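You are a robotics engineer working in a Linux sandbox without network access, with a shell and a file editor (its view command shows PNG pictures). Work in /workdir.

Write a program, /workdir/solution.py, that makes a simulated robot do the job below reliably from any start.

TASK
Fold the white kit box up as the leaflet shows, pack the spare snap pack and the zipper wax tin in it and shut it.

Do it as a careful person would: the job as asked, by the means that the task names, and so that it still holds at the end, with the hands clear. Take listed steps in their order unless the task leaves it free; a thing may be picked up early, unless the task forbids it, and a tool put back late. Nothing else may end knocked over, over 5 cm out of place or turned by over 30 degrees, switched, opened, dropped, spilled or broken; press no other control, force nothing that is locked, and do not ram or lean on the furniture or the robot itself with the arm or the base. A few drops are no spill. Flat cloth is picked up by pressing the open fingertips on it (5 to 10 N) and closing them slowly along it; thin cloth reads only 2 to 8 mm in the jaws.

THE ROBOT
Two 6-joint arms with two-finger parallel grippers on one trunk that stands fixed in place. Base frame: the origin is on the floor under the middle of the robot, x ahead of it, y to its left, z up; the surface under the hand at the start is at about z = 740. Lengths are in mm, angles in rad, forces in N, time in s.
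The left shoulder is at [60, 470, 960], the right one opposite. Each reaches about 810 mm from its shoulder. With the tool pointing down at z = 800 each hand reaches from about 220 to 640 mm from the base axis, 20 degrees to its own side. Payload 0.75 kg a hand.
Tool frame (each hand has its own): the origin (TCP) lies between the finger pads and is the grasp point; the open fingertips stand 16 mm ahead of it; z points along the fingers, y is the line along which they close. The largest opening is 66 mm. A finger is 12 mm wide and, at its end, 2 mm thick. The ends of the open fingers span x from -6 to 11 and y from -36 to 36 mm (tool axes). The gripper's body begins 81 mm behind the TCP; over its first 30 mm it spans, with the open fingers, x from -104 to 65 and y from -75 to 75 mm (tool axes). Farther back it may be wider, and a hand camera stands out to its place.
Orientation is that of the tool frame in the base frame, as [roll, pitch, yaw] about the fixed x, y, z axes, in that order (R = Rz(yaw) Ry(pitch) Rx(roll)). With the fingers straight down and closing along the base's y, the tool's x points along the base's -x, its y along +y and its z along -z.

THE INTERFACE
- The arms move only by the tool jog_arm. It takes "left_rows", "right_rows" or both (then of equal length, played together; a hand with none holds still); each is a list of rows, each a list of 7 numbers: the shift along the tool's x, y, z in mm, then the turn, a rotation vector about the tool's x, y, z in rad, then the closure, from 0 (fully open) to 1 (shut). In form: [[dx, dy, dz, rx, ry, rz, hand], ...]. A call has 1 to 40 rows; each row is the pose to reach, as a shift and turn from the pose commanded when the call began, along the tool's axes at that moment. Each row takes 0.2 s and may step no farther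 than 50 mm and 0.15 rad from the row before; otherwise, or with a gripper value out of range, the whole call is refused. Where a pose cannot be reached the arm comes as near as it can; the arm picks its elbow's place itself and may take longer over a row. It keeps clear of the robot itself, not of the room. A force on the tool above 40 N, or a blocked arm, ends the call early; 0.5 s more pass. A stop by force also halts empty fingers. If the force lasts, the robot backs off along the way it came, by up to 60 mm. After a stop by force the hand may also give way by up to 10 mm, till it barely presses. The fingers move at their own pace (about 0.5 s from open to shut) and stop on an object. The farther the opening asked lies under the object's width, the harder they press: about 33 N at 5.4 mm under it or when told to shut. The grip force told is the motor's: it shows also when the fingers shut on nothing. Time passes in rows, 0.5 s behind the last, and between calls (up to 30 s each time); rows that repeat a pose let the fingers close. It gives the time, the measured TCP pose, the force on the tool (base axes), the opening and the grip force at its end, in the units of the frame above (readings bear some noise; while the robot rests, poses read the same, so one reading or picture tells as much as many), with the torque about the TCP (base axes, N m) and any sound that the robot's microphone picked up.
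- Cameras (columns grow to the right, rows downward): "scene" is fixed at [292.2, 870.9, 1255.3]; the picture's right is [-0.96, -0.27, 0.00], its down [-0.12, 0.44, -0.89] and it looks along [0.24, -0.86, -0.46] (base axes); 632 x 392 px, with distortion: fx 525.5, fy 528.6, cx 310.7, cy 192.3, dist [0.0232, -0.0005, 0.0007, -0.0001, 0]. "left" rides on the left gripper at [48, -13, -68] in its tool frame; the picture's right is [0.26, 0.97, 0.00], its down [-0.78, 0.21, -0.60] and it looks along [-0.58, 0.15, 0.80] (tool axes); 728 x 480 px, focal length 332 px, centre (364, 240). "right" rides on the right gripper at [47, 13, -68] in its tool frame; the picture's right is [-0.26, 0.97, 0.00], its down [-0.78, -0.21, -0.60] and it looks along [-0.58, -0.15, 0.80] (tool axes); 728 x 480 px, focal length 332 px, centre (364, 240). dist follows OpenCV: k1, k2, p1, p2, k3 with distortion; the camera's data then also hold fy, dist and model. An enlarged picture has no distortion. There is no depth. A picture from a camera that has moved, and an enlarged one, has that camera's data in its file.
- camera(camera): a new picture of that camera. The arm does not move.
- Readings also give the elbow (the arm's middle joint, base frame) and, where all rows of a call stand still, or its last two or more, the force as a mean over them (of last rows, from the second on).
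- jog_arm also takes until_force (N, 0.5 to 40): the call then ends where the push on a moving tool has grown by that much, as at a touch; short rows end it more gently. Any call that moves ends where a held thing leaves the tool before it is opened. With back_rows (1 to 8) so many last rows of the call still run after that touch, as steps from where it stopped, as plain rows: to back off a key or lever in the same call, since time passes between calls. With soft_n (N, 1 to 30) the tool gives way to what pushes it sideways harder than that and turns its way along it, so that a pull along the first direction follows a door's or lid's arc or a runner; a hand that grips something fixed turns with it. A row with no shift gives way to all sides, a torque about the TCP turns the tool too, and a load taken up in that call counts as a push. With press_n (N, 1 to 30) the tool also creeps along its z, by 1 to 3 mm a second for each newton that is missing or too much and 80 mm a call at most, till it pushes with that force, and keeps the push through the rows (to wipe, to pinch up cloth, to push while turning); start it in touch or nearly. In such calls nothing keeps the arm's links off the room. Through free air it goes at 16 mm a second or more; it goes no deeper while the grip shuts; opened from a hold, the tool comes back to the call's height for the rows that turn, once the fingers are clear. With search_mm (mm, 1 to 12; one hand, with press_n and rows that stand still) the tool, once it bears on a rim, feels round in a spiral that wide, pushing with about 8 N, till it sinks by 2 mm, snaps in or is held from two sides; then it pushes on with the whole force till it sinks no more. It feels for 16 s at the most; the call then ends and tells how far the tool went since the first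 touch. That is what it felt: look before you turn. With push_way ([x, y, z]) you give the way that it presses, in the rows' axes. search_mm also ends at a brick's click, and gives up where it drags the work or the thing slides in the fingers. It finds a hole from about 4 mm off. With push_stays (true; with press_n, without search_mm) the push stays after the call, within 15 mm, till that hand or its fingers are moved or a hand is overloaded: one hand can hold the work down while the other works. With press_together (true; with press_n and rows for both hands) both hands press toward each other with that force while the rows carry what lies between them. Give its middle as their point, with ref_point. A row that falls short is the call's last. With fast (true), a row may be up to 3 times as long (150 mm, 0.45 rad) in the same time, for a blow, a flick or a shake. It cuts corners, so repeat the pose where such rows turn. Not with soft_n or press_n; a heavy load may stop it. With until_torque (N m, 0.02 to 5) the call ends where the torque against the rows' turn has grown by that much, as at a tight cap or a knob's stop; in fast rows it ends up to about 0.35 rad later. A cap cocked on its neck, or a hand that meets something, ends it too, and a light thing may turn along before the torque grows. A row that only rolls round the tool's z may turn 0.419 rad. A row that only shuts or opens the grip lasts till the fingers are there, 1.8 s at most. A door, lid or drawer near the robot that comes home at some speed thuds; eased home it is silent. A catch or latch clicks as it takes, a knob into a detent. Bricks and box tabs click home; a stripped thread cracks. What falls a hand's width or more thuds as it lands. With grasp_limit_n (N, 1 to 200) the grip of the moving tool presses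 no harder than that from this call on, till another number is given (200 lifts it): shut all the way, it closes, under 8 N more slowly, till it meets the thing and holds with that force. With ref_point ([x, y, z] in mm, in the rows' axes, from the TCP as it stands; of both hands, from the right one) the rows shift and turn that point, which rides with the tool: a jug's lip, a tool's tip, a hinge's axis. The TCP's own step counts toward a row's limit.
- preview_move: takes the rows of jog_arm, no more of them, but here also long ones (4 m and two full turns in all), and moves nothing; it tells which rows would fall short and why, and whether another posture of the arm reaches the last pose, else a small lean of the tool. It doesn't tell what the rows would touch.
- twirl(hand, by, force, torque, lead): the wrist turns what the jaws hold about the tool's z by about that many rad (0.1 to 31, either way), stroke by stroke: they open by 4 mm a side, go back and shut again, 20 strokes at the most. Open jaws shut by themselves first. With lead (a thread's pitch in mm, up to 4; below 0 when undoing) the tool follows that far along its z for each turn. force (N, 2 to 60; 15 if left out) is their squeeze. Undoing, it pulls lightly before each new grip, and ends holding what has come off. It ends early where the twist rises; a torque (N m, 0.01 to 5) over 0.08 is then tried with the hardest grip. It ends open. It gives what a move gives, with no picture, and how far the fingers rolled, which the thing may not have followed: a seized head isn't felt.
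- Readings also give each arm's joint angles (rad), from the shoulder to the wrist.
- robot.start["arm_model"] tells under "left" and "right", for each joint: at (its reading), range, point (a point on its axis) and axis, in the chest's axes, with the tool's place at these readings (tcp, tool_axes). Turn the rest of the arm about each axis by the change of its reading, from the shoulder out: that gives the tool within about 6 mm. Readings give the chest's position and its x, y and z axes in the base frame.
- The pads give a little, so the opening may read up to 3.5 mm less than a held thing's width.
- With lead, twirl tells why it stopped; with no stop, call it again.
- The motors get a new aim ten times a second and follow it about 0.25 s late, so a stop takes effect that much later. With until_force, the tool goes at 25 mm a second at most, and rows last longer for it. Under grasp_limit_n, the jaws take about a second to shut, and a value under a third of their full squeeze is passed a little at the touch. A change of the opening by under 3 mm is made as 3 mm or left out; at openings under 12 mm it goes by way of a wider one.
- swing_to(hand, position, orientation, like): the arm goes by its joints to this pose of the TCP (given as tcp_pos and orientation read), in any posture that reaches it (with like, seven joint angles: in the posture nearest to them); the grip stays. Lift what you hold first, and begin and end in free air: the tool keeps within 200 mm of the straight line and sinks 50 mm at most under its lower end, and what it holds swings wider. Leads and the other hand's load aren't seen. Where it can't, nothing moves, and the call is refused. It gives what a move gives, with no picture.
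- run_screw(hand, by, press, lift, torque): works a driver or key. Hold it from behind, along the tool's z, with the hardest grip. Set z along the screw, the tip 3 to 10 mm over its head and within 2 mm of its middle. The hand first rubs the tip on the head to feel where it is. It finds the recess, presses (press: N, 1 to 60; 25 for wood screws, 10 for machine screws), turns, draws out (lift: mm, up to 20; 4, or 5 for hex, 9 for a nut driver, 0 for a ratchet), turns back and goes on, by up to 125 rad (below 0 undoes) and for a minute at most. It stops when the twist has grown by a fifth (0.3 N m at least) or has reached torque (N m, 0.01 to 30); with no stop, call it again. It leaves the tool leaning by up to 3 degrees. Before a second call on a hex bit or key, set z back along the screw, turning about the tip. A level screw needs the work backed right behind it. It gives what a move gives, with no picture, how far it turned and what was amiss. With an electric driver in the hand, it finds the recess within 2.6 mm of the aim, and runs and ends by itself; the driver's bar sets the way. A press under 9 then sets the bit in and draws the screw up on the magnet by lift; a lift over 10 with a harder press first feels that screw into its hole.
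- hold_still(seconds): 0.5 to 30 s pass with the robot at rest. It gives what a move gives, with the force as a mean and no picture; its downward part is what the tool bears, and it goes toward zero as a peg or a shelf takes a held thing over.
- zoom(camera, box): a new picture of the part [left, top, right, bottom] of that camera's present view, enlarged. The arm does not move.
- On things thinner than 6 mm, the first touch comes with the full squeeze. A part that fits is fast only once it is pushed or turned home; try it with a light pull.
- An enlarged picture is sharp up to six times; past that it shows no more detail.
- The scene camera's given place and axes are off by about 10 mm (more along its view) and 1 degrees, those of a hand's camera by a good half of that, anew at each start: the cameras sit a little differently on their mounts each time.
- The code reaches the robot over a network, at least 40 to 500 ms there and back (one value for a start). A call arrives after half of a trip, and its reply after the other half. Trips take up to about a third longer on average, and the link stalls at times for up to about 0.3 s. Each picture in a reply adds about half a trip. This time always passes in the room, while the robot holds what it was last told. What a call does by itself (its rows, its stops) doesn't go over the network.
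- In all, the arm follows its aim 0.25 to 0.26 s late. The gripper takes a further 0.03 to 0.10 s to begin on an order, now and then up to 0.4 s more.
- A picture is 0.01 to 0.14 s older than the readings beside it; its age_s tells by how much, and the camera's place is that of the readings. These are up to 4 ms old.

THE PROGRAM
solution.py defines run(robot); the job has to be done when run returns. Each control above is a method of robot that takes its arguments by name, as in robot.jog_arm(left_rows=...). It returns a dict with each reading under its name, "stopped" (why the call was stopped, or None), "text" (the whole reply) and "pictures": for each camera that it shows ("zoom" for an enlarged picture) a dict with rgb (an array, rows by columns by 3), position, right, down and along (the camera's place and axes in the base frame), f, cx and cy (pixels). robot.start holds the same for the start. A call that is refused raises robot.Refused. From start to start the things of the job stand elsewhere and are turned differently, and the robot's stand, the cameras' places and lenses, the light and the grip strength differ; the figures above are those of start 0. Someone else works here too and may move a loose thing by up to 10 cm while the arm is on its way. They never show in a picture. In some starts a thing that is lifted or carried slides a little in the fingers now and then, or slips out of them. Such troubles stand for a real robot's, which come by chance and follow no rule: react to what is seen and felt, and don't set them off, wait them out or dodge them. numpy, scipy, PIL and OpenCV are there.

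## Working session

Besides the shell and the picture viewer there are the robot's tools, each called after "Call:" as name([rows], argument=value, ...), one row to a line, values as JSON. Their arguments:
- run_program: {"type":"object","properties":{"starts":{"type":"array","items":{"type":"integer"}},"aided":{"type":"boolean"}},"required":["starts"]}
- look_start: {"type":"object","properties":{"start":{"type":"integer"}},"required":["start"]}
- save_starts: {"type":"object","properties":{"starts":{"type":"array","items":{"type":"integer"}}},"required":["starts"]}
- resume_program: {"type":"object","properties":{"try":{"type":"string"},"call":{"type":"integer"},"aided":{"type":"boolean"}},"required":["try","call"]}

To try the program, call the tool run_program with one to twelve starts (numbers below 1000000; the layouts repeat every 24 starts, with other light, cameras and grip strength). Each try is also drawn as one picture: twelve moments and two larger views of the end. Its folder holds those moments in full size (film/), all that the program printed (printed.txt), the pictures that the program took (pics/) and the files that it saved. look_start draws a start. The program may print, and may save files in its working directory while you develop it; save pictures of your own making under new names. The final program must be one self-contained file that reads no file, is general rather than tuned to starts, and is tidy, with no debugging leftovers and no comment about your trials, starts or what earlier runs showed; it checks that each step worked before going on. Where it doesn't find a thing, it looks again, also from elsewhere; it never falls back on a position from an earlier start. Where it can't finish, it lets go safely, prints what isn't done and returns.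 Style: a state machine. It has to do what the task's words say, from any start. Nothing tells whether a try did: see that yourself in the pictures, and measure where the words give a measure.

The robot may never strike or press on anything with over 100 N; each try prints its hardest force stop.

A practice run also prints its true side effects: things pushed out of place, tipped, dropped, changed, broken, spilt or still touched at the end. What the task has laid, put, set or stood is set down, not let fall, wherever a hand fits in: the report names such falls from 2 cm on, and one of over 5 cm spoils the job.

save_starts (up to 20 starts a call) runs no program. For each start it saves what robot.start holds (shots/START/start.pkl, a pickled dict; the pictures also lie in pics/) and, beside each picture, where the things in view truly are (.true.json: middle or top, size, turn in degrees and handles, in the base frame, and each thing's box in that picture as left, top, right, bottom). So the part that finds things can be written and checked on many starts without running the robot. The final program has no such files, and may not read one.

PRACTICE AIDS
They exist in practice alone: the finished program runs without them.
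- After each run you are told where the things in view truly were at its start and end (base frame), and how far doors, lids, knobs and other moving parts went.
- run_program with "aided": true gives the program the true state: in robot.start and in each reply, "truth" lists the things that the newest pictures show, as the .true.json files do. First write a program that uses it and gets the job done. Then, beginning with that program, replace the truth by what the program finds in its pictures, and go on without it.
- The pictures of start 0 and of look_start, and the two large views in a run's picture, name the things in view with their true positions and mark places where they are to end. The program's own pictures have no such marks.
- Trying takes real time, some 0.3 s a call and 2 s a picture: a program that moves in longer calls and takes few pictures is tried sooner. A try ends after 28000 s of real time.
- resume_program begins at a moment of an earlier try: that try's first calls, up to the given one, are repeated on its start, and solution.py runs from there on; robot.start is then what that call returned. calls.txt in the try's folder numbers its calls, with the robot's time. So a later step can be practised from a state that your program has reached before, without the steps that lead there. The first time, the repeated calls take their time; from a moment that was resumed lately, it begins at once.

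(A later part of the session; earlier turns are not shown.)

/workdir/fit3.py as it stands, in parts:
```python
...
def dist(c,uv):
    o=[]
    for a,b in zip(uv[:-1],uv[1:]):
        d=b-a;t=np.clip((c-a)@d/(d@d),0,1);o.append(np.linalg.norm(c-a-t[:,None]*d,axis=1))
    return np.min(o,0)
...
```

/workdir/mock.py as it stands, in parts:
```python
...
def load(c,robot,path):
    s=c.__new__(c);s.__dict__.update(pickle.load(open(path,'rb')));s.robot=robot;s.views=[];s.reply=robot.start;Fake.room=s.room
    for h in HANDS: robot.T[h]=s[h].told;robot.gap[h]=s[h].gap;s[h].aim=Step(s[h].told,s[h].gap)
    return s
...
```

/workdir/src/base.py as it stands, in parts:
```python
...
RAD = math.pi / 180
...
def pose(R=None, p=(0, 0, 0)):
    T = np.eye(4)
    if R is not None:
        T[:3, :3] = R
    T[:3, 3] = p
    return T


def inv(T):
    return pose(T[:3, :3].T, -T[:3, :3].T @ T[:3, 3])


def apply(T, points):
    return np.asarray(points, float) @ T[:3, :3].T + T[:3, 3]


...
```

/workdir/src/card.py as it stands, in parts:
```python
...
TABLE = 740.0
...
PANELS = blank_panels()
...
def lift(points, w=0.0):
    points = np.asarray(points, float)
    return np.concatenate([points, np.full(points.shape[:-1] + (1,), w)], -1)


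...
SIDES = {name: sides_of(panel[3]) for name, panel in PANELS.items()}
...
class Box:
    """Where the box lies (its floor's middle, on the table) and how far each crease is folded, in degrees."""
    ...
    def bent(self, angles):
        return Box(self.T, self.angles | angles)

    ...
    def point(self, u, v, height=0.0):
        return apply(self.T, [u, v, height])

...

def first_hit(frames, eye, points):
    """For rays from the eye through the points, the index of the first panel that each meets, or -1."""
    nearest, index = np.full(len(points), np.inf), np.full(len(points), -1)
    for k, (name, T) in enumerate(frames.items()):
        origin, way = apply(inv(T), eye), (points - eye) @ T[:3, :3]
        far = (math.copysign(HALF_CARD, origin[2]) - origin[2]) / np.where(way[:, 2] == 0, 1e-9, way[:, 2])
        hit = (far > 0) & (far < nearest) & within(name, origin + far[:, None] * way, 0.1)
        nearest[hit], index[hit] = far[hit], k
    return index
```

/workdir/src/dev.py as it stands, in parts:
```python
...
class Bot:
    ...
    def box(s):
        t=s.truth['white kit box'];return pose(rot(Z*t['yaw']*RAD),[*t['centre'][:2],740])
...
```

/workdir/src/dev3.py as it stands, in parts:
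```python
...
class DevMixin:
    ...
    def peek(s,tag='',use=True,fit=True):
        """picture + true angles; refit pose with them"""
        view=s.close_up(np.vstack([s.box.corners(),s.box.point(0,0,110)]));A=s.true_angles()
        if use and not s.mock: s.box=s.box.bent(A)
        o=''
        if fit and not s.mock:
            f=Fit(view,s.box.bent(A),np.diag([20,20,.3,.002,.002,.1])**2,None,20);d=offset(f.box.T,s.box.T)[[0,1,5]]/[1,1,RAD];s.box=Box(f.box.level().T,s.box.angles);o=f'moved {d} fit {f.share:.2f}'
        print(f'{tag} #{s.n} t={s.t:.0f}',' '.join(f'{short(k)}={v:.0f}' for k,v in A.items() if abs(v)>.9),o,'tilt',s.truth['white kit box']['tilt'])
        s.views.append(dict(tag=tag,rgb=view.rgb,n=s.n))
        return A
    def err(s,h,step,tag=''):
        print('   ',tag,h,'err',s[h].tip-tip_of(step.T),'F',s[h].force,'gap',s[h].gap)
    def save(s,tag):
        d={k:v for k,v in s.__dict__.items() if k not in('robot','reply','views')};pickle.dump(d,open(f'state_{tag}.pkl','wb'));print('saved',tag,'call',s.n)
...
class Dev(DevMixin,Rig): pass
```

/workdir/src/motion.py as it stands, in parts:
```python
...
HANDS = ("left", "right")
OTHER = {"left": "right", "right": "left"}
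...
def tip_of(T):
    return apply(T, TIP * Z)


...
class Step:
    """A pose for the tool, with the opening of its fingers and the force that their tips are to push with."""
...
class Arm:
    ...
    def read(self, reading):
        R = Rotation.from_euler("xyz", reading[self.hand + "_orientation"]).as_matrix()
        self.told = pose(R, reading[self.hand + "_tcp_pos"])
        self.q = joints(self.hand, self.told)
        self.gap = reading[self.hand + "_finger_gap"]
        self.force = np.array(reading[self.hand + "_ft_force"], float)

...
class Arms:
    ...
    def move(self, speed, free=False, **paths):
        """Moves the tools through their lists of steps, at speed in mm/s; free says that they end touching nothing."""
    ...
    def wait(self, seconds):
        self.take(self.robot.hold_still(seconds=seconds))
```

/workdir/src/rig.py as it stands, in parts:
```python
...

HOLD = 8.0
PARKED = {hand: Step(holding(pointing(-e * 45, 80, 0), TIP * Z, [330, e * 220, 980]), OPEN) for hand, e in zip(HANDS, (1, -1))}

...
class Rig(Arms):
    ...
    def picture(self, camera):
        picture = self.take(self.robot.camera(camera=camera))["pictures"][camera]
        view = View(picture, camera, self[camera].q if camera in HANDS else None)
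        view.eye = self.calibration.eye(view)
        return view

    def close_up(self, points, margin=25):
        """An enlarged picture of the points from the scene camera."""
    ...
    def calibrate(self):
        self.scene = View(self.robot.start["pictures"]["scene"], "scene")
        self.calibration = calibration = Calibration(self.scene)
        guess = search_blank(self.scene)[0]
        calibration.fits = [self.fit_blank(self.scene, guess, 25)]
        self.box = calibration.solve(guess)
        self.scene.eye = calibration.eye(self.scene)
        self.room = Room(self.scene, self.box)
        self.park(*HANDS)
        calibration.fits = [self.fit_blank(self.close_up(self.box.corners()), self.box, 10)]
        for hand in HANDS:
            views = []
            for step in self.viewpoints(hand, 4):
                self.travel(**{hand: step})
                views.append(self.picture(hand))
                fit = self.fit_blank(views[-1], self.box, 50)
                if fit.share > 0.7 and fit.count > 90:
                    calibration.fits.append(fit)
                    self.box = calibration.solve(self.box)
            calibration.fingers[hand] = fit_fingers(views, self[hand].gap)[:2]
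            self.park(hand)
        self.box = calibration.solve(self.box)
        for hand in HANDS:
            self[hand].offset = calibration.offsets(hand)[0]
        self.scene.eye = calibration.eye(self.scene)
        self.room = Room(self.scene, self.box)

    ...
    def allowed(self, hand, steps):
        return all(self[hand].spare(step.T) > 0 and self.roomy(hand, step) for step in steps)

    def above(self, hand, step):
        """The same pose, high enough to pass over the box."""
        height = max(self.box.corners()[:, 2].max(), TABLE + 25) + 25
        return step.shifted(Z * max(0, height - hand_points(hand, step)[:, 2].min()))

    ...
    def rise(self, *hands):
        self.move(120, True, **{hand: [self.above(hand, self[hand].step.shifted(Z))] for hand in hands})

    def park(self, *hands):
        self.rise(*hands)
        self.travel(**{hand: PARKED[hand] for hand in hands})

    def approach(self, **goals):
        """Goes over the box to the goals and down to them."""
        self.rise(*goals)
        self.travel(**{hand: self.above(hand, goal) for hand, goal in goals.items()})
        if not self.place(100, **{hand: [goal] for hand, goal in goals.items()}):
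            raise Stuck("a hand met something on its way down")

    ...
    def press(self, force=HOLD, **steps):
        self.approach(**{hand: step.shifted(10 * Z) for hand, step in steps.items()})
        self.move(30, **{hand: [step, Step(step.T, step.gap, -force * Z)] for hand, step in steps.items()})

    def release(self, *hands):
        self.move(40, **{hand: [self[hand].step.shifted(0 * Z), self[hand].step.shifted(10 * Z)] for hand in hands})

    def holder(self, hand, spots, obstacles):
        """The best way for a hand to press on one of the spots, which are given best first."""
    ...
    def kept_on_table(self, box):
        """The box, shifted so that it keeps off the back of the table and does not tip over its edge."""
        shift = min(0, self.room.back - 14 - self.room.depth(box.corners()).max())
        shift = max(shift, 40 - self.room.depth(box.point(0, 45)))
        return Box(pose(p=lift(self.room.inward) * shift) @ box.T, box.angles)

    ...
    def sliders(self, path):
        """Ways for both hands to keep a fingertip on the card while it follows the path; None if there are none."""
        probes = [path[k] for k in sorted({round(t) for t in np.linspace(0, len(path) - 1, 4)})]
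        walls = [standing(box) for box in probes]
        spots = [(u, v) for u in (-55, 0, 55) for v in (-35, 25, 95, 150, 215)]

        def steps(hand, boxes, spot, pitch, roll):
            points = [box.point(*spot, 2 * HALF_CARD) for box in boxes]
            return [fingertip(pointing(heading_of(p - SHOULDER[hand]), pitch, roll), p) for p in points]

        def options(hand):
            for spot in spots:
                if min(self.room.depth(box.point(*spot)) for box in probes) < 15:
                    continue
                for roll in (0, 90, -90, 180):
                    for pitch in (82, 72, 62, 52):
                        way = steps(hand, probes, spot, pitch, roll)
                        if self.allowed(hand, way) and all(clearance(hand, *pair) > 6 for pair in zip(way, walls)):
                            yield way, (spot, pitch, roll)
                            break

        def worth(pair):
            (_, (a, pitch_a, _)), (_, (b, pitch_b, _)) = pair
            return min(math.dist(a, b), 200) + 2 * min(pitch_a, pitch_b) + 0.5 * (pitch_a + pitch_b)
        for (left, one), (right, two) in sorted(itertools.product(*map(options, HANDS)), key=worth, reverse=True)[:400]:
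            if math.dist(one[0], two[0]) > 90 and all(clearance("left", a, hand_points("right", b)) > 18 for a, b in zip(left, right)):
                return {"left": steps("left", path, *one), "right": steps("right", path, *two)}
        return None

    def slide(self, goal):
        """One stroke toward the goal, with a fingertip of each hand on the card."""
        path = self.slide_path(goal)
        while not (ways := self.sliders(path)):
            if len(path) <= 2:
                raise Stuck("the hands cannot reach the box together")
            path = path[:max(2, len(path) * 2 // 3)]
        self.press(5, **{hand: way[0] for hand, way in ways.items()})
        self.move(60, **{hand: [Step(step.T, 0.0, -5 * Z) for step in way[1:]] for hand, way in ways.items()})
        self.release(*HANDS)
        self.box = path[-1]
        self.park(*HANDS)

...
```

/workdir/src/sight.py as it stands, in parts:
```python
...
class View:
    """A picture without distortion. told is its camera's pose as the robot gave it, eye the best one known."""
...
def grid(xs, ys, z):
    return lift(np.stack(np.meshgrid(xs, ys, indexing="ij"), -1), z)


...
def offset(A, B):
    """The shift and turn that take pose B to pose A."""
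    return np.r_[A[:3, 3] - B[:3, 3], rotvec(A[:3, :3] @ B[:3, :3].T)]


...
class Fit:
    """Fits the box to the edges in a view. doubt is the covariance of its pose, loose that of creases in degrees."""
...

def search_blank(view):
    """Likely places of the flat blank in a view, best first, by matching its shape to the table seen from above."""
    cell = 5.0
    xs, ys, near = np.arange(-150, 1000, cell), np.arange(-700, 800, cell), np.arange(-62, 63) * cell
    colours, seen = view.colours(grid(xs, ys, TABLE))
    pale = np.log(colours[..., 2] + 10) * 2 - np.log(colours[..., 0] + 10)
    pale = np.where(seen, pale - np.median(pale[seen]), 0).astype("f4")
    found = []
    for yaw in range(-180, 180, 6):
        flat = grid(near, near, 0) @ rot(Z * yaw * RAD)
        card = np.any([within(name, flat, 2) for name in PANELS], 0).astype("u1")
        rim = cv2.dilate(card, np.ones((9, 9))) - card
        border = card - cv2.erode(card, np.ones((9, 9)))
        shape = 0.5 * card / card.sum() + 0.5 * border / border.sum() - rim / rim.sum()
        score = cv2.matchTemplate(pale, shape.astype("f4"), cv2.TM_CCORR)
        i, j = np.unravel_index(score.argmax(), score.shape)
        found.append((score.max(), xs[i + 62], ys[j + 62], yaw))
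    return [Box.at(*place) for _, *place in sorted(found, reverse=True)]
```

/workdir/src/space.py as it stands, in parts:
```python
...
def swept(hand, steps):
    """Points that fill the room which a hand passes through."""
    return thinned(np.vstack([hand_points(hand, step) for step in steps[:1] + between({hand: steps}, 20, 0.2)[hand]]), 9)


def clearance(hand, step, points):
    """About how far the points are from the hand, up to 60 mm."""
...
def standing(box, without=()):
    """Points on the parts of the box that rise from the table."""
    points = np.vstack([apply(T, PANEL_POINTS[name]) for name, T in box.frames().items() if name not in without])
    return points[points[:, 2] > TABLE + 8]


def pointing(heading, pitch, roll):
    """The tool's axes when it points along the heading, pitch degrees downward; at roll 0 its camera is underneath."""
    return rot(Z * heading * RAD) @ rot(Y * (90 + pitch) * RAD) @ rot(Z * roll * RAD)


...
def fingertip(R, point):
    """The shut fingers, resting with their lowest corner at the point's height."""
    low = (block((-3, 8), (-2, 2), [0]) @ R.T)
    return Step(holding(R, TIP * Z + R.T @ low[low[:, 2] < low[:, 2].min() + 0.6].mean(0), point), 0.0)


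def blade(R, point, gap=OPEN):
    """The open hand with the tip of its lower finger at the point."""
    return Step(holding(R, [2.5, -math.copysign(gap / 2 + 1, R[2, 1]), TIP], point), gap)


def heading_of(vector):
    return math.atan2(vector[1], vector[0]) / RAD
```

```bash
cd /workdir
python - <<'E'
s=open('src/sight.py').read()
a=s.index("def search_blank")
s=s[:a]+'''def search_box(view, box):
    """Likely places of the box in a view, best first, by matching its shape to the table as seen from above."""
    cell, half = 5.0, 80
    xs, ys = np.arange(-250, 1100, cell), np.arange(-800, 900, cell)
    colours, seen = view.colours(grid(xs, ys, TABLE))
    pale = np.log(colours[..., 2] + 10) * 2 - np.log(colours[..., 0] + 10)
    pale = np.where(seen, pale - np.median(pale[seen]), 0).astype("f4")
    eye, found = view.eye[:3, 3], []
    for yaw in range(-180, 180, 6):
        card = np.zeros((2 * half + 1,) * 2, "u1")
        for name, T in Box.at(*box.T[:2, 3], yaw, box.angles).frames().items():
            corners = apply(T, lift(SIDES[name][0]))
            shadow = eye + (corners - eye) * ((TABLE - eye[2]) / (corners[:, 2:] - eye[2])) - box.T[:3, 3]
            cv2.fillConvexPoly(card, np.round(shadow[:, 1::-1] / cell + half).astype("i4"), 1)
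        rim = cv2.dilate(card, np.ones((9, 9))) - card
        border = card - cv2.erode(card, np.ones((9, 9)))
        shape = 0.5 * card / card.sum() + 0.5 * border / border.sum() - rim / rim.sum()
        score = cv2.matchTemplate(pale, shape.astype("f4"), cv2.TM_CCORR)
        i, j = np.unravel_index(score.argmax(), score.shape)
        found.append((score.max(), xs[i + half], ys[j + half], yaw))
    return [Box.at(*place, box.angles) for _, *place in sorted(found, reverse=True)]
'''
open('src/sight.py','w').write(s)
s=open('src/rig.py').read()
s=s.replace("search_blank(self.scene)[0]","search_box(self.scene, Box(pose(p=TABLE * Z)))[0]")
s=s.replace("        spots = [(u, v) for u in (-55, 0, 55) for v in (-35, 25, 95, 150, 215)]\n","        spots = self.box.flat_spots()\n")
s=s.replace("min(math.dist(a, b), 200) + 2 * min(pitch_a, pitch_b) + 0.5 * (pitch_a + pitch_b)","min(math.dist(a, b), 320) + min(pitch_a, pitch_b)")
s=s.replace("self.press(5, **","self.press(SLIDE, **").replace("0.0, -5 * Z)","0.0, -SLIDE * Z)").replace("HOLD = 8.0\n","HOLD, SLIDE = 10.0, 10.0\n")
s=s.replace("for (left, one), (right, two) in sorted(itertools.product(*map(options, HANDS)), key=worth, reverse=True)[:400]:","for (left, one), (right, two) in sorted(itertools.product(*map(options, HANDS)), key=worth, reverse=True):")
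s=s.replace("math.dist(one[0], two[0]) > 90 and","math.dist(one[0], two[0]) > (170 if len(path) > 3 else 90) and")
open('src/rig.py','w').write(s)
s=open('src/card.py').read()
s=s.replace('''

def first_hit''','''
    def flat_spots(self):
        """Places for a fingertip on the panels that lie on the table, where it bears on little else."""
        spots = {"floor": [(55, -35), (60, 45)], "front": [(65, -95)], "inner": [(60, -150)], "back": [(62, 95)],
                 "lid": [(62, 145), (62, 222)], "flap": [(48, 266)]}
        spots = {name: [(s * u, v) for u, v in places for s in (-1, 1)] for name, places in spots.items()}
        for s in (-1, 1):
            spots |= {("side", s): [(s * 114, 0)], ("ear", s, -1): [(s * 112, -92)], ("ear", s, 1): [(s * 112, 92)],
                      ("wing", s): [(s * 104, 195)]}
        frames = self.frames()
        return [spot for name, places in spots.items() for spot in places
                if frames[name][2, 2] > 0.998 and apply(frames[name], lift(spot))[2] < TABLE + 5]


def first_hit''')
open('src/card.py','w').write(s)
s=open('src/dev3.py').read()
s=s.replace("            f=Fit(view,s.box.bent(A),np.diag([20,20,.3,.002,.002,.1])**2,None,20);","""            f=Fit(view,s.box.bent(A),np.diag([20,20,.3,.002,.002,.1])**2,None,20)
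            if f.share<.45:
                g=search_box(s.picture('scene'),s.box.bent(A))[0];view=s.close_up(g.corners());f2=Fit(view,g,np.diag([20,20,.3,.002,.002,.1])**2,None,20);print('  searched',f.share,f2.share);f=max(f,f2,key=lambda f:f.share)
            """)
s=s.replace("s.views.append(dict(tag=tag,rgb=view.rgb,n=s.n))","if not s.mock: pickle.dump(dict(tag=tag,view={k:v for k,v in view.__dict__.items() if k not in('smooth','hidden')},box=s.box.bent(A),hands={h:s[h].step for h in HANDS},n=s.n),open('peeks.pkl','ab'))")
open('src/dev3.py','w').write(s)
s=open('src/rig.py').read()
s=s.replace('''        view = View(picture, camera, self[camera].q if camera in HANDS else None)''','''        view = View(picture, camera, self[camera].q if camera in HANDS else None)''')
open('src/rig.py','w').write(s)
E
cat > src/ops.py <<'E'
from dev3 import *
class Crease:
    """A level crease: points around it by radius and angle from the table."""
    def __init__(s,box,name,along=0):
        _,p,axis,outline=PANELS[name];T=box.frames()[PANELS[name][0]]
        s.axis=T[:3,:2]@axis;s.out=np.cross(Z,s.axis);s.centre=apply(T,lift(p))
        s.centre=s.centre+s.axis*along
    def at(s,r,angle,behind=0):
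        c,n=math.cos(angle*RAD),math.sin(angle*RAD)
        return s.centre+r*(c*s.out+n*Z)+behind*(n*s.out-c*Z)
class Ops(Dev):
    def bring(b,x,y,yaw,tol=12):
        for i in range(4):
            goal=b.kept_on_table(Box.at(x,y,yaw,b.box.angles));d=offset(goal.T,b.box.T)
            if np.linalg.norm(d[:2])<tol and abs(d[5])<.09: break
            b.slide(goal);b.peek('slid')
        print('at',b.box.T[:2,3],round(b.box.yaw))
    def hold(b,hand,spots,worker,path,boxes):
        pts=np.vstack([swept(worker,[b.above(worker,path[0])]+path+[b.above(worker,path[-1])])]+[standing(x) for x in boxes])
        st=b.holder(hand,[b.box.point(u,v,2.8) for u,v in spots],pts)
        print('#holder',hand,apply(inv(b.box.T),tip_of(st.T)),'pitch',round(math.asin(-st.T[2,2])/RAD),'x',st.T[:3,0],'room',round(clearance(hand,st,pts)))
        b.press(**{hand:st})
E
cat > solution.py <<'E'
import sys; sys.path.insert(0,'/workdir/src')
from ops import *
def run(robot):
    b=Ops.load(robot,'/workdir/runs/028_start20/state_cal.pkl')
    b.bring(385,30,-90);b.save('A')
    for s,h,el,fw in ((-1,'left',50,(4,3,2)),(1,'right',50,(8,14,24))):
        c=Crease(b.box,('side',s));R=pointing(heading_of(-c.out),el,90*s)
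        low=-0.6*Z
        lift_=[blade(R,c.at(63,0)+12*Z),blade(R,c.at(61,0)+low),blade(R,c.at(55-fw[0],0)+low),blade(R,c.at(55-fw[1],8)),blade(R,c.at(55-fw[2],20))]
        arc=[blade(R,c.at(42,a,2.4)) for a in range(40,137,12)]
        print('#',b.allowed(h,lift_+arc))
        b.hold(OTHER[h],[(-s*u,v) for u in (10,30,50) for v in (0,25,-25,45,-45)],h,lift_+arc,[b.box])
        b.approach(**{h:lift_[0]});b.peek('hover')
        b.move(25,**{h:[lift_[1],Step(lift_[1].T,66,-2*Z)]});b.err(h,lift_[1],'down')
        b.move(25,**{h:[Step(lift_[2].T,66,-1*Z)]});b.err(h,lift_[2],'preload');b.peek('pre')
        for k in (3,4): b.move(25,**{h:[lift_[k]]});b.err(h,lift_[k],k);b.peek(k)
        b.move(50,**{h:arc[:3]});b.err(h,arc[2]);b.peek('64')
        b.move(50,**{h:arc[3:]});b.err(h,arc[-1]);b.peek('136');b.wait(6)
        b.move(80,**{h:[blade(R,c.at(50,a,4)) for a in (110,90,70)]});b.rise(h);b.release(OTHER[h]);b.park(*HANDS);b.peek('done')
    b.save('sides')
E
python mock.py 20
```

```text
# True
#holder right [9.  2.1 4.7] pitch 50 x [0.7 0.3 0.6] room 14
# True
#holder left [-8.8  2.7  4.1] pitch 50 x [-1.  -0.1 -0. ] room 16
20 ok 61 calls 91 s; cpu 2
```

Call:
resume_program(try="028_start20", call=23, aided=true)

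```text
start 20: the program ran to its end; ended at 246 s after 97 calls; force stops 0; side effects: none; picture: runs/031_start20/film.png
truly, at the start (base frame, mm): white kit box middle [463.0, 6.0, 741.0], turned 1.0 degrees; spare snap pack middle [494.0, -266.0, 749.0], turned 61.0 degrees; white kit box inside top [463.0, 8.0, 743.0], turned 1.0 degrees; zipper wax tin middle [401.0, -258.0, 749.0], turned 152.0 degrees; white kit box left back ear middle [347.0, 97.0, 741.0], turned to 0.0 degrees (shut 90.0, open 0.0); white kit box left side middle [349.0, 4.0, 741.0], turned to 0.0 degrees (shut 90.0, open 0.0); white kit box left lid wing middle [357.0, 190.0, 741.0], turned to 0.0 degrees (shut 90.0, open 0.0); white kit box back wall middle [461.0, 100.0, 741.0], turned to -0.0 degrees (shut 90.0, open 0.0); white kit box lid middle [460.0, 189.0, 741.0], turned to 0.0 degrees (shut 90.0, open 0.0); white kit box left front ear middle [351.0, -89.0, 741.0], turned to -0.0 degrees (shut 90.0, open 0.0); white kit box inner wall middle [466.0, -150.0, 741.0], turned to -0.0 degrees (shut 90.0, open 0.0); white kit box front wall middle [465.0, -88.0, 741.0], turned to -0.0 degrees (shut 90.0, open 0.0); white kit box lid flap middle [458.0, 274.0, 741.0], turned to 0.0 degrees (shut 90.0, open 0.0); white kit box wall top middle [465.0, -119.0, 741.0], turned to -0.0 degrees (shut 90.0, open 0.0); white kit box right back ear middle [575.0, 100.0, 741.0], turned to 0.0 degrees (shut 90.0, open 0.0); white kit box right lid wing middle [562.0, 194.0, 741.0], turned to 0.0 degrees (shut 90.0, open 0.0)
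truly, at the end (base frame, mm): white kit box middle [382.0, 26.0, 742.0], turned -86.0 degrees; spare snap pack middle [494.0, -266.0, 749.0], turned 61.0 degrees; white kit box inside top [384.0, 27.0, 743.0], turned -86.0 degrees; zipper wax tin middle [401.0, -258.0, 749.0], turned 152.0 degrees; white kit box left side middle [374.0, 140.0, 742.0], turned to 0.0 degrees (shut 90.0, open 0.0); white kit box left front ear middle [282.0, 134.0, 742.0], turned to 0.0 degrees (shut 90.0, open 0.0); white kit box right front ear middle [297.0, -94.0, 742.0], turned to 0.0 degrees (shut 90.0, open 0.0); white kit box right side middle [390.0, -87.0, 742.0], turned to 1.2 degrees (shut 90.0, open 0.0); white kit box left back ear middle [467.0, 147.0, 742.0], turned to 0.0 degrees (shut 90.0, open 0.0); white kit box front wall middle [288.0, 20.0, 742.0], turned to 0.0 degrees (shut 90.0, open 0.0); white kit box right back ear middle [482.0, -81.0, 742.0], turned to 0.1 degrees (shut 90.0, open 0.0); white kit box wall top middle [257.0, 18.0, 742.0], turned to 0.0 degrees (shut 90.0, open 0.0); white kit box inner wall middle [227.0, 16.0, 742.0], turned to 0.0 degrees (shut 90.0, open 0.0); white kit box back wall middle [476.0, 33.0, 742.0], turned to 0.0 degrees (shut 90.0, open 0.0); white kit box left lid wing middle [561.0, 141.0, 742.0], turned to 0.0 degrees (shut 90.0, open 0.0); white kit box right lid wing middle [575.0, -63.0, 742.0], turned to 0.1 degrees (shut 90.0, open 0.0)
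truly, parts that move: white kit box left back ear turns from 90 (shut) to 0 (open) degrees: 0 at the start, 0 to 0 on the way, 0 at the end; white kit box left side turns from 90 (shut) to 0 (open) degrees: 0 at the start, 0 to 0 on the way, 0 at the end; white kit box left lid wing turns from 90 (shut) to 0 (open) degrees: 0 at the start, 0 to 0 on the way, 0 at the end; white kit box back wall turns from 90 (shut) to 0 (open) degrees: -0 at the start, -0 to -0 on the way, 0 at the end; white kit box lid turns from 90 (shut) to 0 (open) degrees: 0 at the start, 0 to 0 on the way, -0 at the end; white kit box left front ear turns from 90 (shut) to 0 (open) degrees: -0 at the start, -0 to -0 on the way, 0 at the end; white kit box inner wall turns from 90 (shut) to 0 (open) degrees: -0 at the start, -0 to -0 on the way, 0 at the end; white kit box front wall turns from 90 (shut) to 0 (open) degrees: -0 at the start, -0 to -0 on the way, 0 at the end
  searched 0.1076923076923077 0.918918918918919
slid #36 t=96  moved [ 29.9 -37.9  19.5] fit 0.92 tilt 0
slid #47 t=116  moved [  5.1 -11.7   4.9] fit 0.87 tilt 0
slid #58 t=132  moved [ 2.9 -6.3  3.5] fit 0.87 tilt 0
at [387.9  23.7] -86
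saved A call 58
# True
#holder right [9.1 2.1 4.7] pitch 50 x [0.7 0.3 0.6] room 14
hover #70 t=154  moved [-1.5 -1.8 -0.2] fit 0.76 tilt 0
    down left err [-0.2 -0.5  0.1] F [1.3 0.5 8.1] gap 64.8
    preload left err [ 2.   3.1 -0.2] F [-5.8  7.6  5. ] gap 65.8
pre #73 t=156  moved [-0.3 -0.1 -0. ] fit 0.77 tilt 0
    3 left err [ 1.3 -2.2  2.4] F [ 0.4 -0.3 -4.4] gap 65.6
3 #75 t=158  moved [ 0.1 -0.1  0. ] fit 0.78 tilt 0
    4 left err [ 0.3 -0.3  0.8] F [ 5.7 -4.1 -5.6] gap 65.6
4 #77 t=159  moved [-0. -0. -0.] fit 0.79 tilt 0
     left err [0.  0.2 1.1] F [-1.   0.9 -3.8] gap 65.6
64 #79 t=161  moved [ 0.1 -0.1  0. ] fit 0.80 tilt 0
     left err [-1.4 -1.4  1. ] F [-5.   6.   2.8] gap 65.6
136 #81 t=163  moved [-0.  -0.1 -0. ] fit 0.80 tilt 0
done #88 t=184  moved [-0.4 -0.4 -0. ] fit 0.86 tilt 0
# True
#holder left [-8.3 -2.4  4.1] pitch 50 x [ 1.   0.1 -0. ] room 17
hover #101 t=209  moved [-1.   1.6 -0.1] fit 0.85 tilt 0
    down right err [0.3 0.8 0.3] F [2.1 1.5 6.5] gap 64.8
    preload right err [ 7.6 -4.   0.7] F [ -5.2 -12.6  11.8] gap 66.0
pre #104 t=212  moved [-0.2  1.5  0.4] fit 0.84 tilt 0
    3 right err [ 9.3 -9.6 -4.6] F [  2.1 -11.7  -5.3] gap 66.0
3 #106 t=214 s+=2 moved [0.  0.5 0.1] fit 0.86 tilt 0
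    4 right err [2.8 4.  4.1] F [-0.5 -1.5 -2.8] gap 65.8
4 #108 t=216 s+=1 moved [0.  0.2 0. ] fit 0.86 tilt 0
     right err [2.7 1.8 0.9] F [-0.9  0.3 -3.8] gap 65.8
64 #110 t=218 s+=1 moved [ 0.1 -0.1 -0. ] fit 0.86 tilt 0
     right err [ 1.   0.  -1.9] F [-4.5 -5.6  2.5] gap 65.8
136 #112 t=220 s+=1 moved [-0. -0.  0.] fit 0.85 tilt 0
done #120 t=245 s+=1 moved [-0.2  0.3  0. ] fit 0.86 tilt 0
saved sides call 120
```

```bash
cd /workdir && ls -d runs/02[3-6]*; cat runs/025_start20/solution.py; cut -c1-220 runs/025_start20/printed.txt | tail -45
```

```text
runs/023_start20
runs/024_start20
runs/025_start20
runs/026_start20
import sys; sys.path.insert(0,'/workdir/src')
from dev2 import *
def run(robot):
    b=Dev(robot);B=b.box()
    b.move(right=tool([400,-330,880],150,60,180));b.pic('right')
    b.move(right=tool([400,-250,880],90,70,0))
    hold=lambda z:B@tool([-10,40,z],-60,55,0)
    b.place(left=hold(14));b.move(left=hold(-6),speed=30,free=False);b.err('left',hold(3))
    def R(v,z,el,u=0): return b.box()@ftool([u,v,z],90,el,90,-34)
    for el,push,speed in [(55,6,40),(55,6,200),(75,6,100),(40,6,100),(75,12,200)]:
        b.pic('left');u=-20
        b.move(right=R(-195,30,el,u));b.place(right=R(-190,6,el,u));b.move(right=R(-190,-1.5,el,u),speed=20,free=False);z=b['right'].tip[2]
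        P=R(-190,0,el,u);print(el,push,speed,apply(b['right'].now,[0,-34,16]),b['right'].force)
        Bx=b.box();W=lambda v,z:Bx@ftool([u,v,z],90,el,90,-34)
        b.move(right=W(-181.5+push*.5,-1),speed=25,free=False);print('   in',apply(inv(Bx)@b['right'].now,[0,-34,16]),b['right'].force)
        b.pic('left');b.angles('   ')
        b.move(right=[W(-181.5+push,8),W(-181.5+push+3,18)],speed=speed,free=False);print('   up',apply(inv(Bx)@b['right'].now,[0,-34,16]),b['right'].force)
        b.pic('right');b.angles('   ')
        b.move(right=R(-200,40,el,u))
 left err [ 5.7 -2.4  2. ] [-1.  -1.3  0.1] F [-6.6  5.3 12.2] gap 65.6
55 6 40 [ 450.6 -184.4  741.2] [-7.7 -5.7  8.8]
   in [ -16.3 -185.1    0.9] [ -9.8 -11.6  11.4]
    t=20 {} [466.0, 3.0, 742.0] 1.0 0
   up [ -21.  -172.9   18.4] [-0.2  0.9 -4. ]
    t=22 {'wall top': 1.0} [467.0, 4.0, 742.0] 1.0 0
55 6 200 [ 450.4 -187.4  740.9] [-9.8 -9.  13.1]
   in [ -16.8 -181.8    1.1] [-6.1 -9.8 10.4]
    t=30 {'front wall': 1.0, 'wall top': 1.0} [467.0, 4.0, 742.0] 1.0 0
   up [ -16.2 -178.2   14.1] [-1.3 -4.4 -4.3]
    t=32 {'left back ear': 1.4, 'back wall': 1.5, 'inner wall': 2.3, 'front wall': 4.8, 'wall top': 2.8, 'right back ear': 1.4} [467.0, 4.0, 743.0] 0.0 2
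75 6 100 [ 448.2 -184.7  739.7] [-6.  -3.7  4.1]
   in [ -18.4 -184.9   -0.2] [ -9.2 -10.9   6.5]
    t=38 {'left back ear': 1.3, 'right back ear': 1.3} [468.0, 4.0, 742.0] 0.0 0
   up [ -16.7 -182.    12.4] [-1.  -6.4 -4.7]
    t=40 {'left back ear': 1.3, 'back wall': 1.4, 'inner wall': 1.0, 'front wall': 3.1, 'wall top': 1.4, 'right back ear': 1.3} [469.0, 6.0, 743.0] 0.0 1
40 6 100 [ 450.9 -184.1  742.1] [-9.5 -4.1  7.7]
   in [ -16.1 -180.5    2.3] [-5.7 -5.9  7.2]
    t=49 {'left back ear': 1.3, 'inner wall': 1.2, 'wall top': 1.0, 'right back ear': 1.3} [470.0, 6.0, 742.0] 0.0 0
   up [ -18.7 -175.    17.2] [ 4.5 -0.9 -5.2]
    t=50 {'left back ear': 1.3, 'back wall': 1.4, 'inner wall': 2.3, 'front wall': 5.6, 'wall top': 2.8, 'right back ear': 1.3} [469.0, 7.0, 743.0] 0.0 1
75 12 200 [ 446.3 -184.5  739.8] [ 0.5  0.5 10.1]
   in [ -19.7 -184.3   -0.3] [-11.4 -13.6  10.5]
    t=60 {'left back ear': 1.3, 'right back ear': 1.3} [469.0, 6.0, 742.0] 0.0 0
   up [ -18.9 -178.4   13.1] [-0.9 -7.2 -4.1]
    t=61 {'left back ear': 1.2, 'inner wall': 3.1, 'front wall': 4.4, 'wall top': 3.6, 'right back ear': 1.3} [471.0, 11.0, 742.0] -1.0 0
```

```bash
cd /workdir && cat > solution.py <<'E'
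import sys; sys.path.insert(0,'/workdir/src')
from ops import *
def run(robot):
    b=Ops.load(robot,'/workdir/runs/031_start20/state_A.pkl')
    s,h=1,'right'
    b.press(left=fingertip(pointing(-60,52,0),b.box.point(-30,0,2.8)));b.peek()
    for el in (85,75,55):
      for pre,dn in ((4,1),(8,1),(12,1),(4,5),(8,5)):
        c=Crease(b.box,('side',s));R=pointing(heading_of(-c.out),el,90*s)
        def at(r,z,f=0): st=blade(R,c.at(r,0)+(z-1.4+math.cos(el*RAD))*Z);return Step(st.T,66,-f*Z)
        def where():
            p=apply(b[h].now,[2.5,-math.copysign(34,R[2,1]),16])-c.centre;return np.array([p@c.out,p@c.axis,p[2]+1.4])
        if (pre,dn)==(4,1): b.approach(**{h:at(61,8)})
        else: b.move(60,True,**{h:[at(64,12),at(61,8)]})
        b.move(25,**{h:[at(61,0),at(60,0,dn)]});w0=where()
        b.move(20,**{h:[at(56-pre,0,dn)]});w1=where()
        b.move(15,**{h:[at(56-pre,0,0),at(56-pre,8)]});w2=where();b.picture(h);t=b.truth['white kit box']
        print(el,pre,dn,w0,w1,w2,'side',b.truth['right side']['now'],t['centre'],t['yaw'])
      b.move(60,True,**{h:[at(64,12)]});b.peek()
E
python mock.py 20
```

```text
20 ok 92 calls 90 s; cpu 1
```

Call:
resume_program(try="031_start20", call=58, aided=true)

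```text
start 20: the program ran to its end; ended at 254 s after 100 calls; force stops 0; side effects: wj kit box is still touched; picture: runs/032_start20/film.png
truly, at the start (base frame, mm): white kit box middle [463.0, 6.0, 741.0], turned 1.0 degrees; spare snap pack middle [494.0, -266.0, 749.0], turned 61.0 degrees; white kit box inside top [463.0, 8.0, 743.0], turned 1.0 degrees; zipper wax tin middle [401.0, -258.0, 749.0], turned 152.0 degrees; white kit box left back ear middle [347.0, 97.0, 741.0], turned to 0.0 degrees (shut 90.0, open 0.0); white kit box left side middle [349.0, 4.0, 741.0], turned to 0.0 degrees (shut 90.0, open 0.0); white kit box left lid wing middle [357.0, 190.0, 741.0], turned to 0.0 degrees (shut 90.0, open 0.0); white kit box back wall middle [461.0, 100.0, 741.0], turned to -0.0 degrees (shut 90.0, open 0.0); white kit box lid middle [460.0, 189.0, 741.0], turned to 0.0 degrees (shut 90.0, open 0.0); white kit box left front ear middle [351.0, -89.0, 741.0], turned to -0.0 degrees (shut 90.0, open 0.0); white kit box inner wall middle [466.0, -150.0, 741.0], turned to -0.0 degrees (shut 90.0, open 0.0); white kit box front wall middle [465.0, -88.0, 741.0], turned to -0.0 degrees (shut 90.0, open 0.0); white kit box lid flap middle [458.0, 274.0, 741.0], turned to 0.0 degrees (shut 90.0, open 0.0); white kit box wall top middle [465.0, -119.0, 741.0], turned to -0.0 degrees (shut 90.0, open 0.0); white kit box right back ear middle [575.0, 100.0, 741.0], turned to 0.0 degrees (shut 90.0, open 0.0); white kit box right lid wing middle [562.0, 194.0, 741.0], turned to 0.0 degrees (shut 90.0, open 0.0)
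truly, at the end (base frame, mm): white kit box middle [387.0, 26.0, 741.0], turned -86.0 degrees; spare snap pack middle [494.0, -266.0, 749.0], turned 61.0 degrees; white kit box inside top [388.0, 26.0, 743.0], turned -86.0 degrees; white kit box right side middle [395.0, -88.0, 742.0], turned to 1.2 degrees (shut 90.0, open 0.0); white kit box left side middle [378.0, 140.0, 742.0], turned to 0.0 degrees (shut 90.0, open 0.0); white kit box front wall middle [293.0, 19.0, 741.0], turned to -0.0 degrees (shut 90.0, open 0.0); white kit box right front ear middle [303.0, -94.0, 742.0], turned to 0.0 degrees (shut 90.0, open 0.0); white kit box right back ear middle [487.0, -80.0, 742.0], turned to 0.0 degrees (shut 90.0, open 0.0); white kit box back wall middle [481.0, 33.0, 742.0], turned to 0.0 degrees (shut 90.0, open 0.0); white kit box left front ear middle [286.0, 133.0, 742.0], turned to 0.0 degrees (shut 90.0, open 0.0); white kit box left back ear middle [470.0, 147.0, 742.0], turned to 0.0 degrees (shut 90.0, open 0.0); white kit box wall top middle [262.0, 17.0, 741.0], turned to 0.0 degrees (shut 90.0, open 0.0); white kit box inner wall middle [231.0, 15.0, 742.0], turned to 0.0 degrees (shut 90.0, open 0.0); white kit box lid middle [569.0, 40.0, 742.0], turned to -0.0 degrees (shut 90.0, open 0.0); white kit box right lid wing middle [580.0, -62.0, 742.0], turned to 0.1 degrees (shut 90.0, open 0.0); white kit box left lid wing middle [565.0, 142.0, 742.0], turned to 0.0 degrees (shut 90.0, open 0.0)
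truly, parts that move: white kit box left back ear turns from 90 (shut) to 0 (open) degrees: 0 at the start, 0 to 0 on the way, 0 at the end; white kit box left side turns from 90 (shut) to 0 (open) degrees: 0 at the start, 0 to 0 on the way, 0 at the end; white kit box left lid wing turns from 90 (shut) to 0 (open) degrees: 0 at the start, 0 to 0 on the way, 0 at the end; white kit box back wall turns from 90 (shut) to 0 (open) degrees: -0 at the start, -0 to -0 on the way, 0 at the end; white kit box lid turns from 90 (shut) to 0 (open) degrees: 0 at the start, 0 to 0 on the way, -0 at the end; white kit box left front ear turns from 90 (shut) to 0 (open) degrees: -0 at the start, -0 to -0 on the way, 0 at the end; white kit box inner wall turns from 90 (shut) to 0 (open) degrees: -0 at the start, -0 to -0 on the way, 0 at the end; white kit box front wall turns from 90 (shut) to 0 (open) degrees: -0 at the start, -0 to -0 on the way, -0 at the end
 #65 t=142  moved [ 1.  -1.1 -0.1] fit 0.79 tilt 0
85 4 1 [59.7 -0.8  0.6] [57.9 -1.3  0.5] [51.7  1.2  9.9] side 0.7 [386.0, 25.0, 741.0] -86.0
85 8 1 [59.3  1.7  1.5] [54.2  0.6  0.5] [53.6  1.   4.5] side 4.8 [386.0, 25.0, 741.0] -86.0
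85 12 1 [63.  -0.7  0.9] [53.9 -2.4  0.7] [53.2 -2.6  3.1] side 3.0 [386.0, 25.0, 741.0] -86.0
85 4 5 [64.3  1.4  0.5] [63.7  1.3  0.6] [54.1  0.3  8.8] side 0.6 [386.0, 25.0, 741.0] -86.0
85 8 5 [63.3  0.4  0.7] [62.7  0.6  0.3] [53.2  0.5  5.3] side 4.7 [386.0, 25.0, 741.0] -86.0
 #96 t=179  moved [-0.3  1.3  0.3] fit 0.78 tilt 0
75 4 1 [59.1  0.9  1. ] [54.7 -0.1  0.9] [54.4 -0.4  6.8] side 6.8 [386.0, 25.0, 741.0] -86.0
75 8 1 [60.9  1.8  0.9] [56.2 -1.   0.9] [54.5 -1.1  3.5] side 3.0 [386.0, 26.0, 741.0] -86.0
75 12 1 [61.5 -0.6  0.9] [54.5 -2.8  0.7] [54.1 -3.3  2.9] side 3.2 [386.0, 26.0, 741.0] -86.0
75 4 5 [64.3  1.6  1. ] [63.3  1.2  0.7] [54.3  0.7  9.2] side 0.6 [386.0, 26.0, 741.0] -86.0
75 8 5 [62.5 -0.3  0.8] [60.7 -0.5  0.9] [54.3 -1.7  5.6] side 4.7 [386.0, 26.0, 741.0] -86.0
 #127 t=216  moved [0.3 0.4 0.3] fit 0.79 tilt 0
55 4 1 [61.9  0.2  1.3] [56.3 -2.9  1.4] [54.3  0.9  7.6] side 0.6 [386.0, 26.0, 741.0] -86.0
55 8 1 [61.5  0.7  1. ] [54.5 -2.2  1.3] [54.5 -1.8  4.8] side 3.4 [386.0, 26.0, 741.0] -86.0
55 12 1 [61.1  1.8  1.2] [54.4 -2.7  1.4] [54.4 -2.2  4.2] side 3.8 [387.0, 26.0, 741.0] -86.0
55 4 5 [63.3  0.8  0.6] [61.8  0.5  1.5] [53.   0.7  7.8] side 1.2 [387.0, 26.0, 741.0] -86.0
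55 8 5 [63.5  2.9  0.9] [59.7  0.6  1.3] [54.3 -1.2  4. ] side 3.9 [387.0, 26.0, 741.0] -86.0
 #158 t=253 s+=1 moved [0.2 0.4 0.2] fit 0.81 tilt 0
```

```bash
cd /workdir && ls && wc -l src/*.py
```

```text
a1.py
a2.py
fit0.py
fit1.py
fit2.py
fit3.py
fits.pkl
geo0.py
geo1.py
mean.npy
mock.py
mont.py
pics
rooms.pkl
runs
scenes.pkl
shots
solution.py
src
start0
t1.py
t2.py
t3.py
t4.py
t5.py
t6.py
t7.py
t8.py
top.py
   63 src/base.py
   57 src/calib.py
  131 src/card.py
   86 src/dev.py
   27 src/dev2.py
   40 src/dev3.py
   42 src/hand0.py
   32 src/kin0.py
  214 src/motion.py
   22 src/ops.py
  238 src/rig.py
   41 src/room.py
  205 src/sight.py
   95 src/space.py
 1293 total
```

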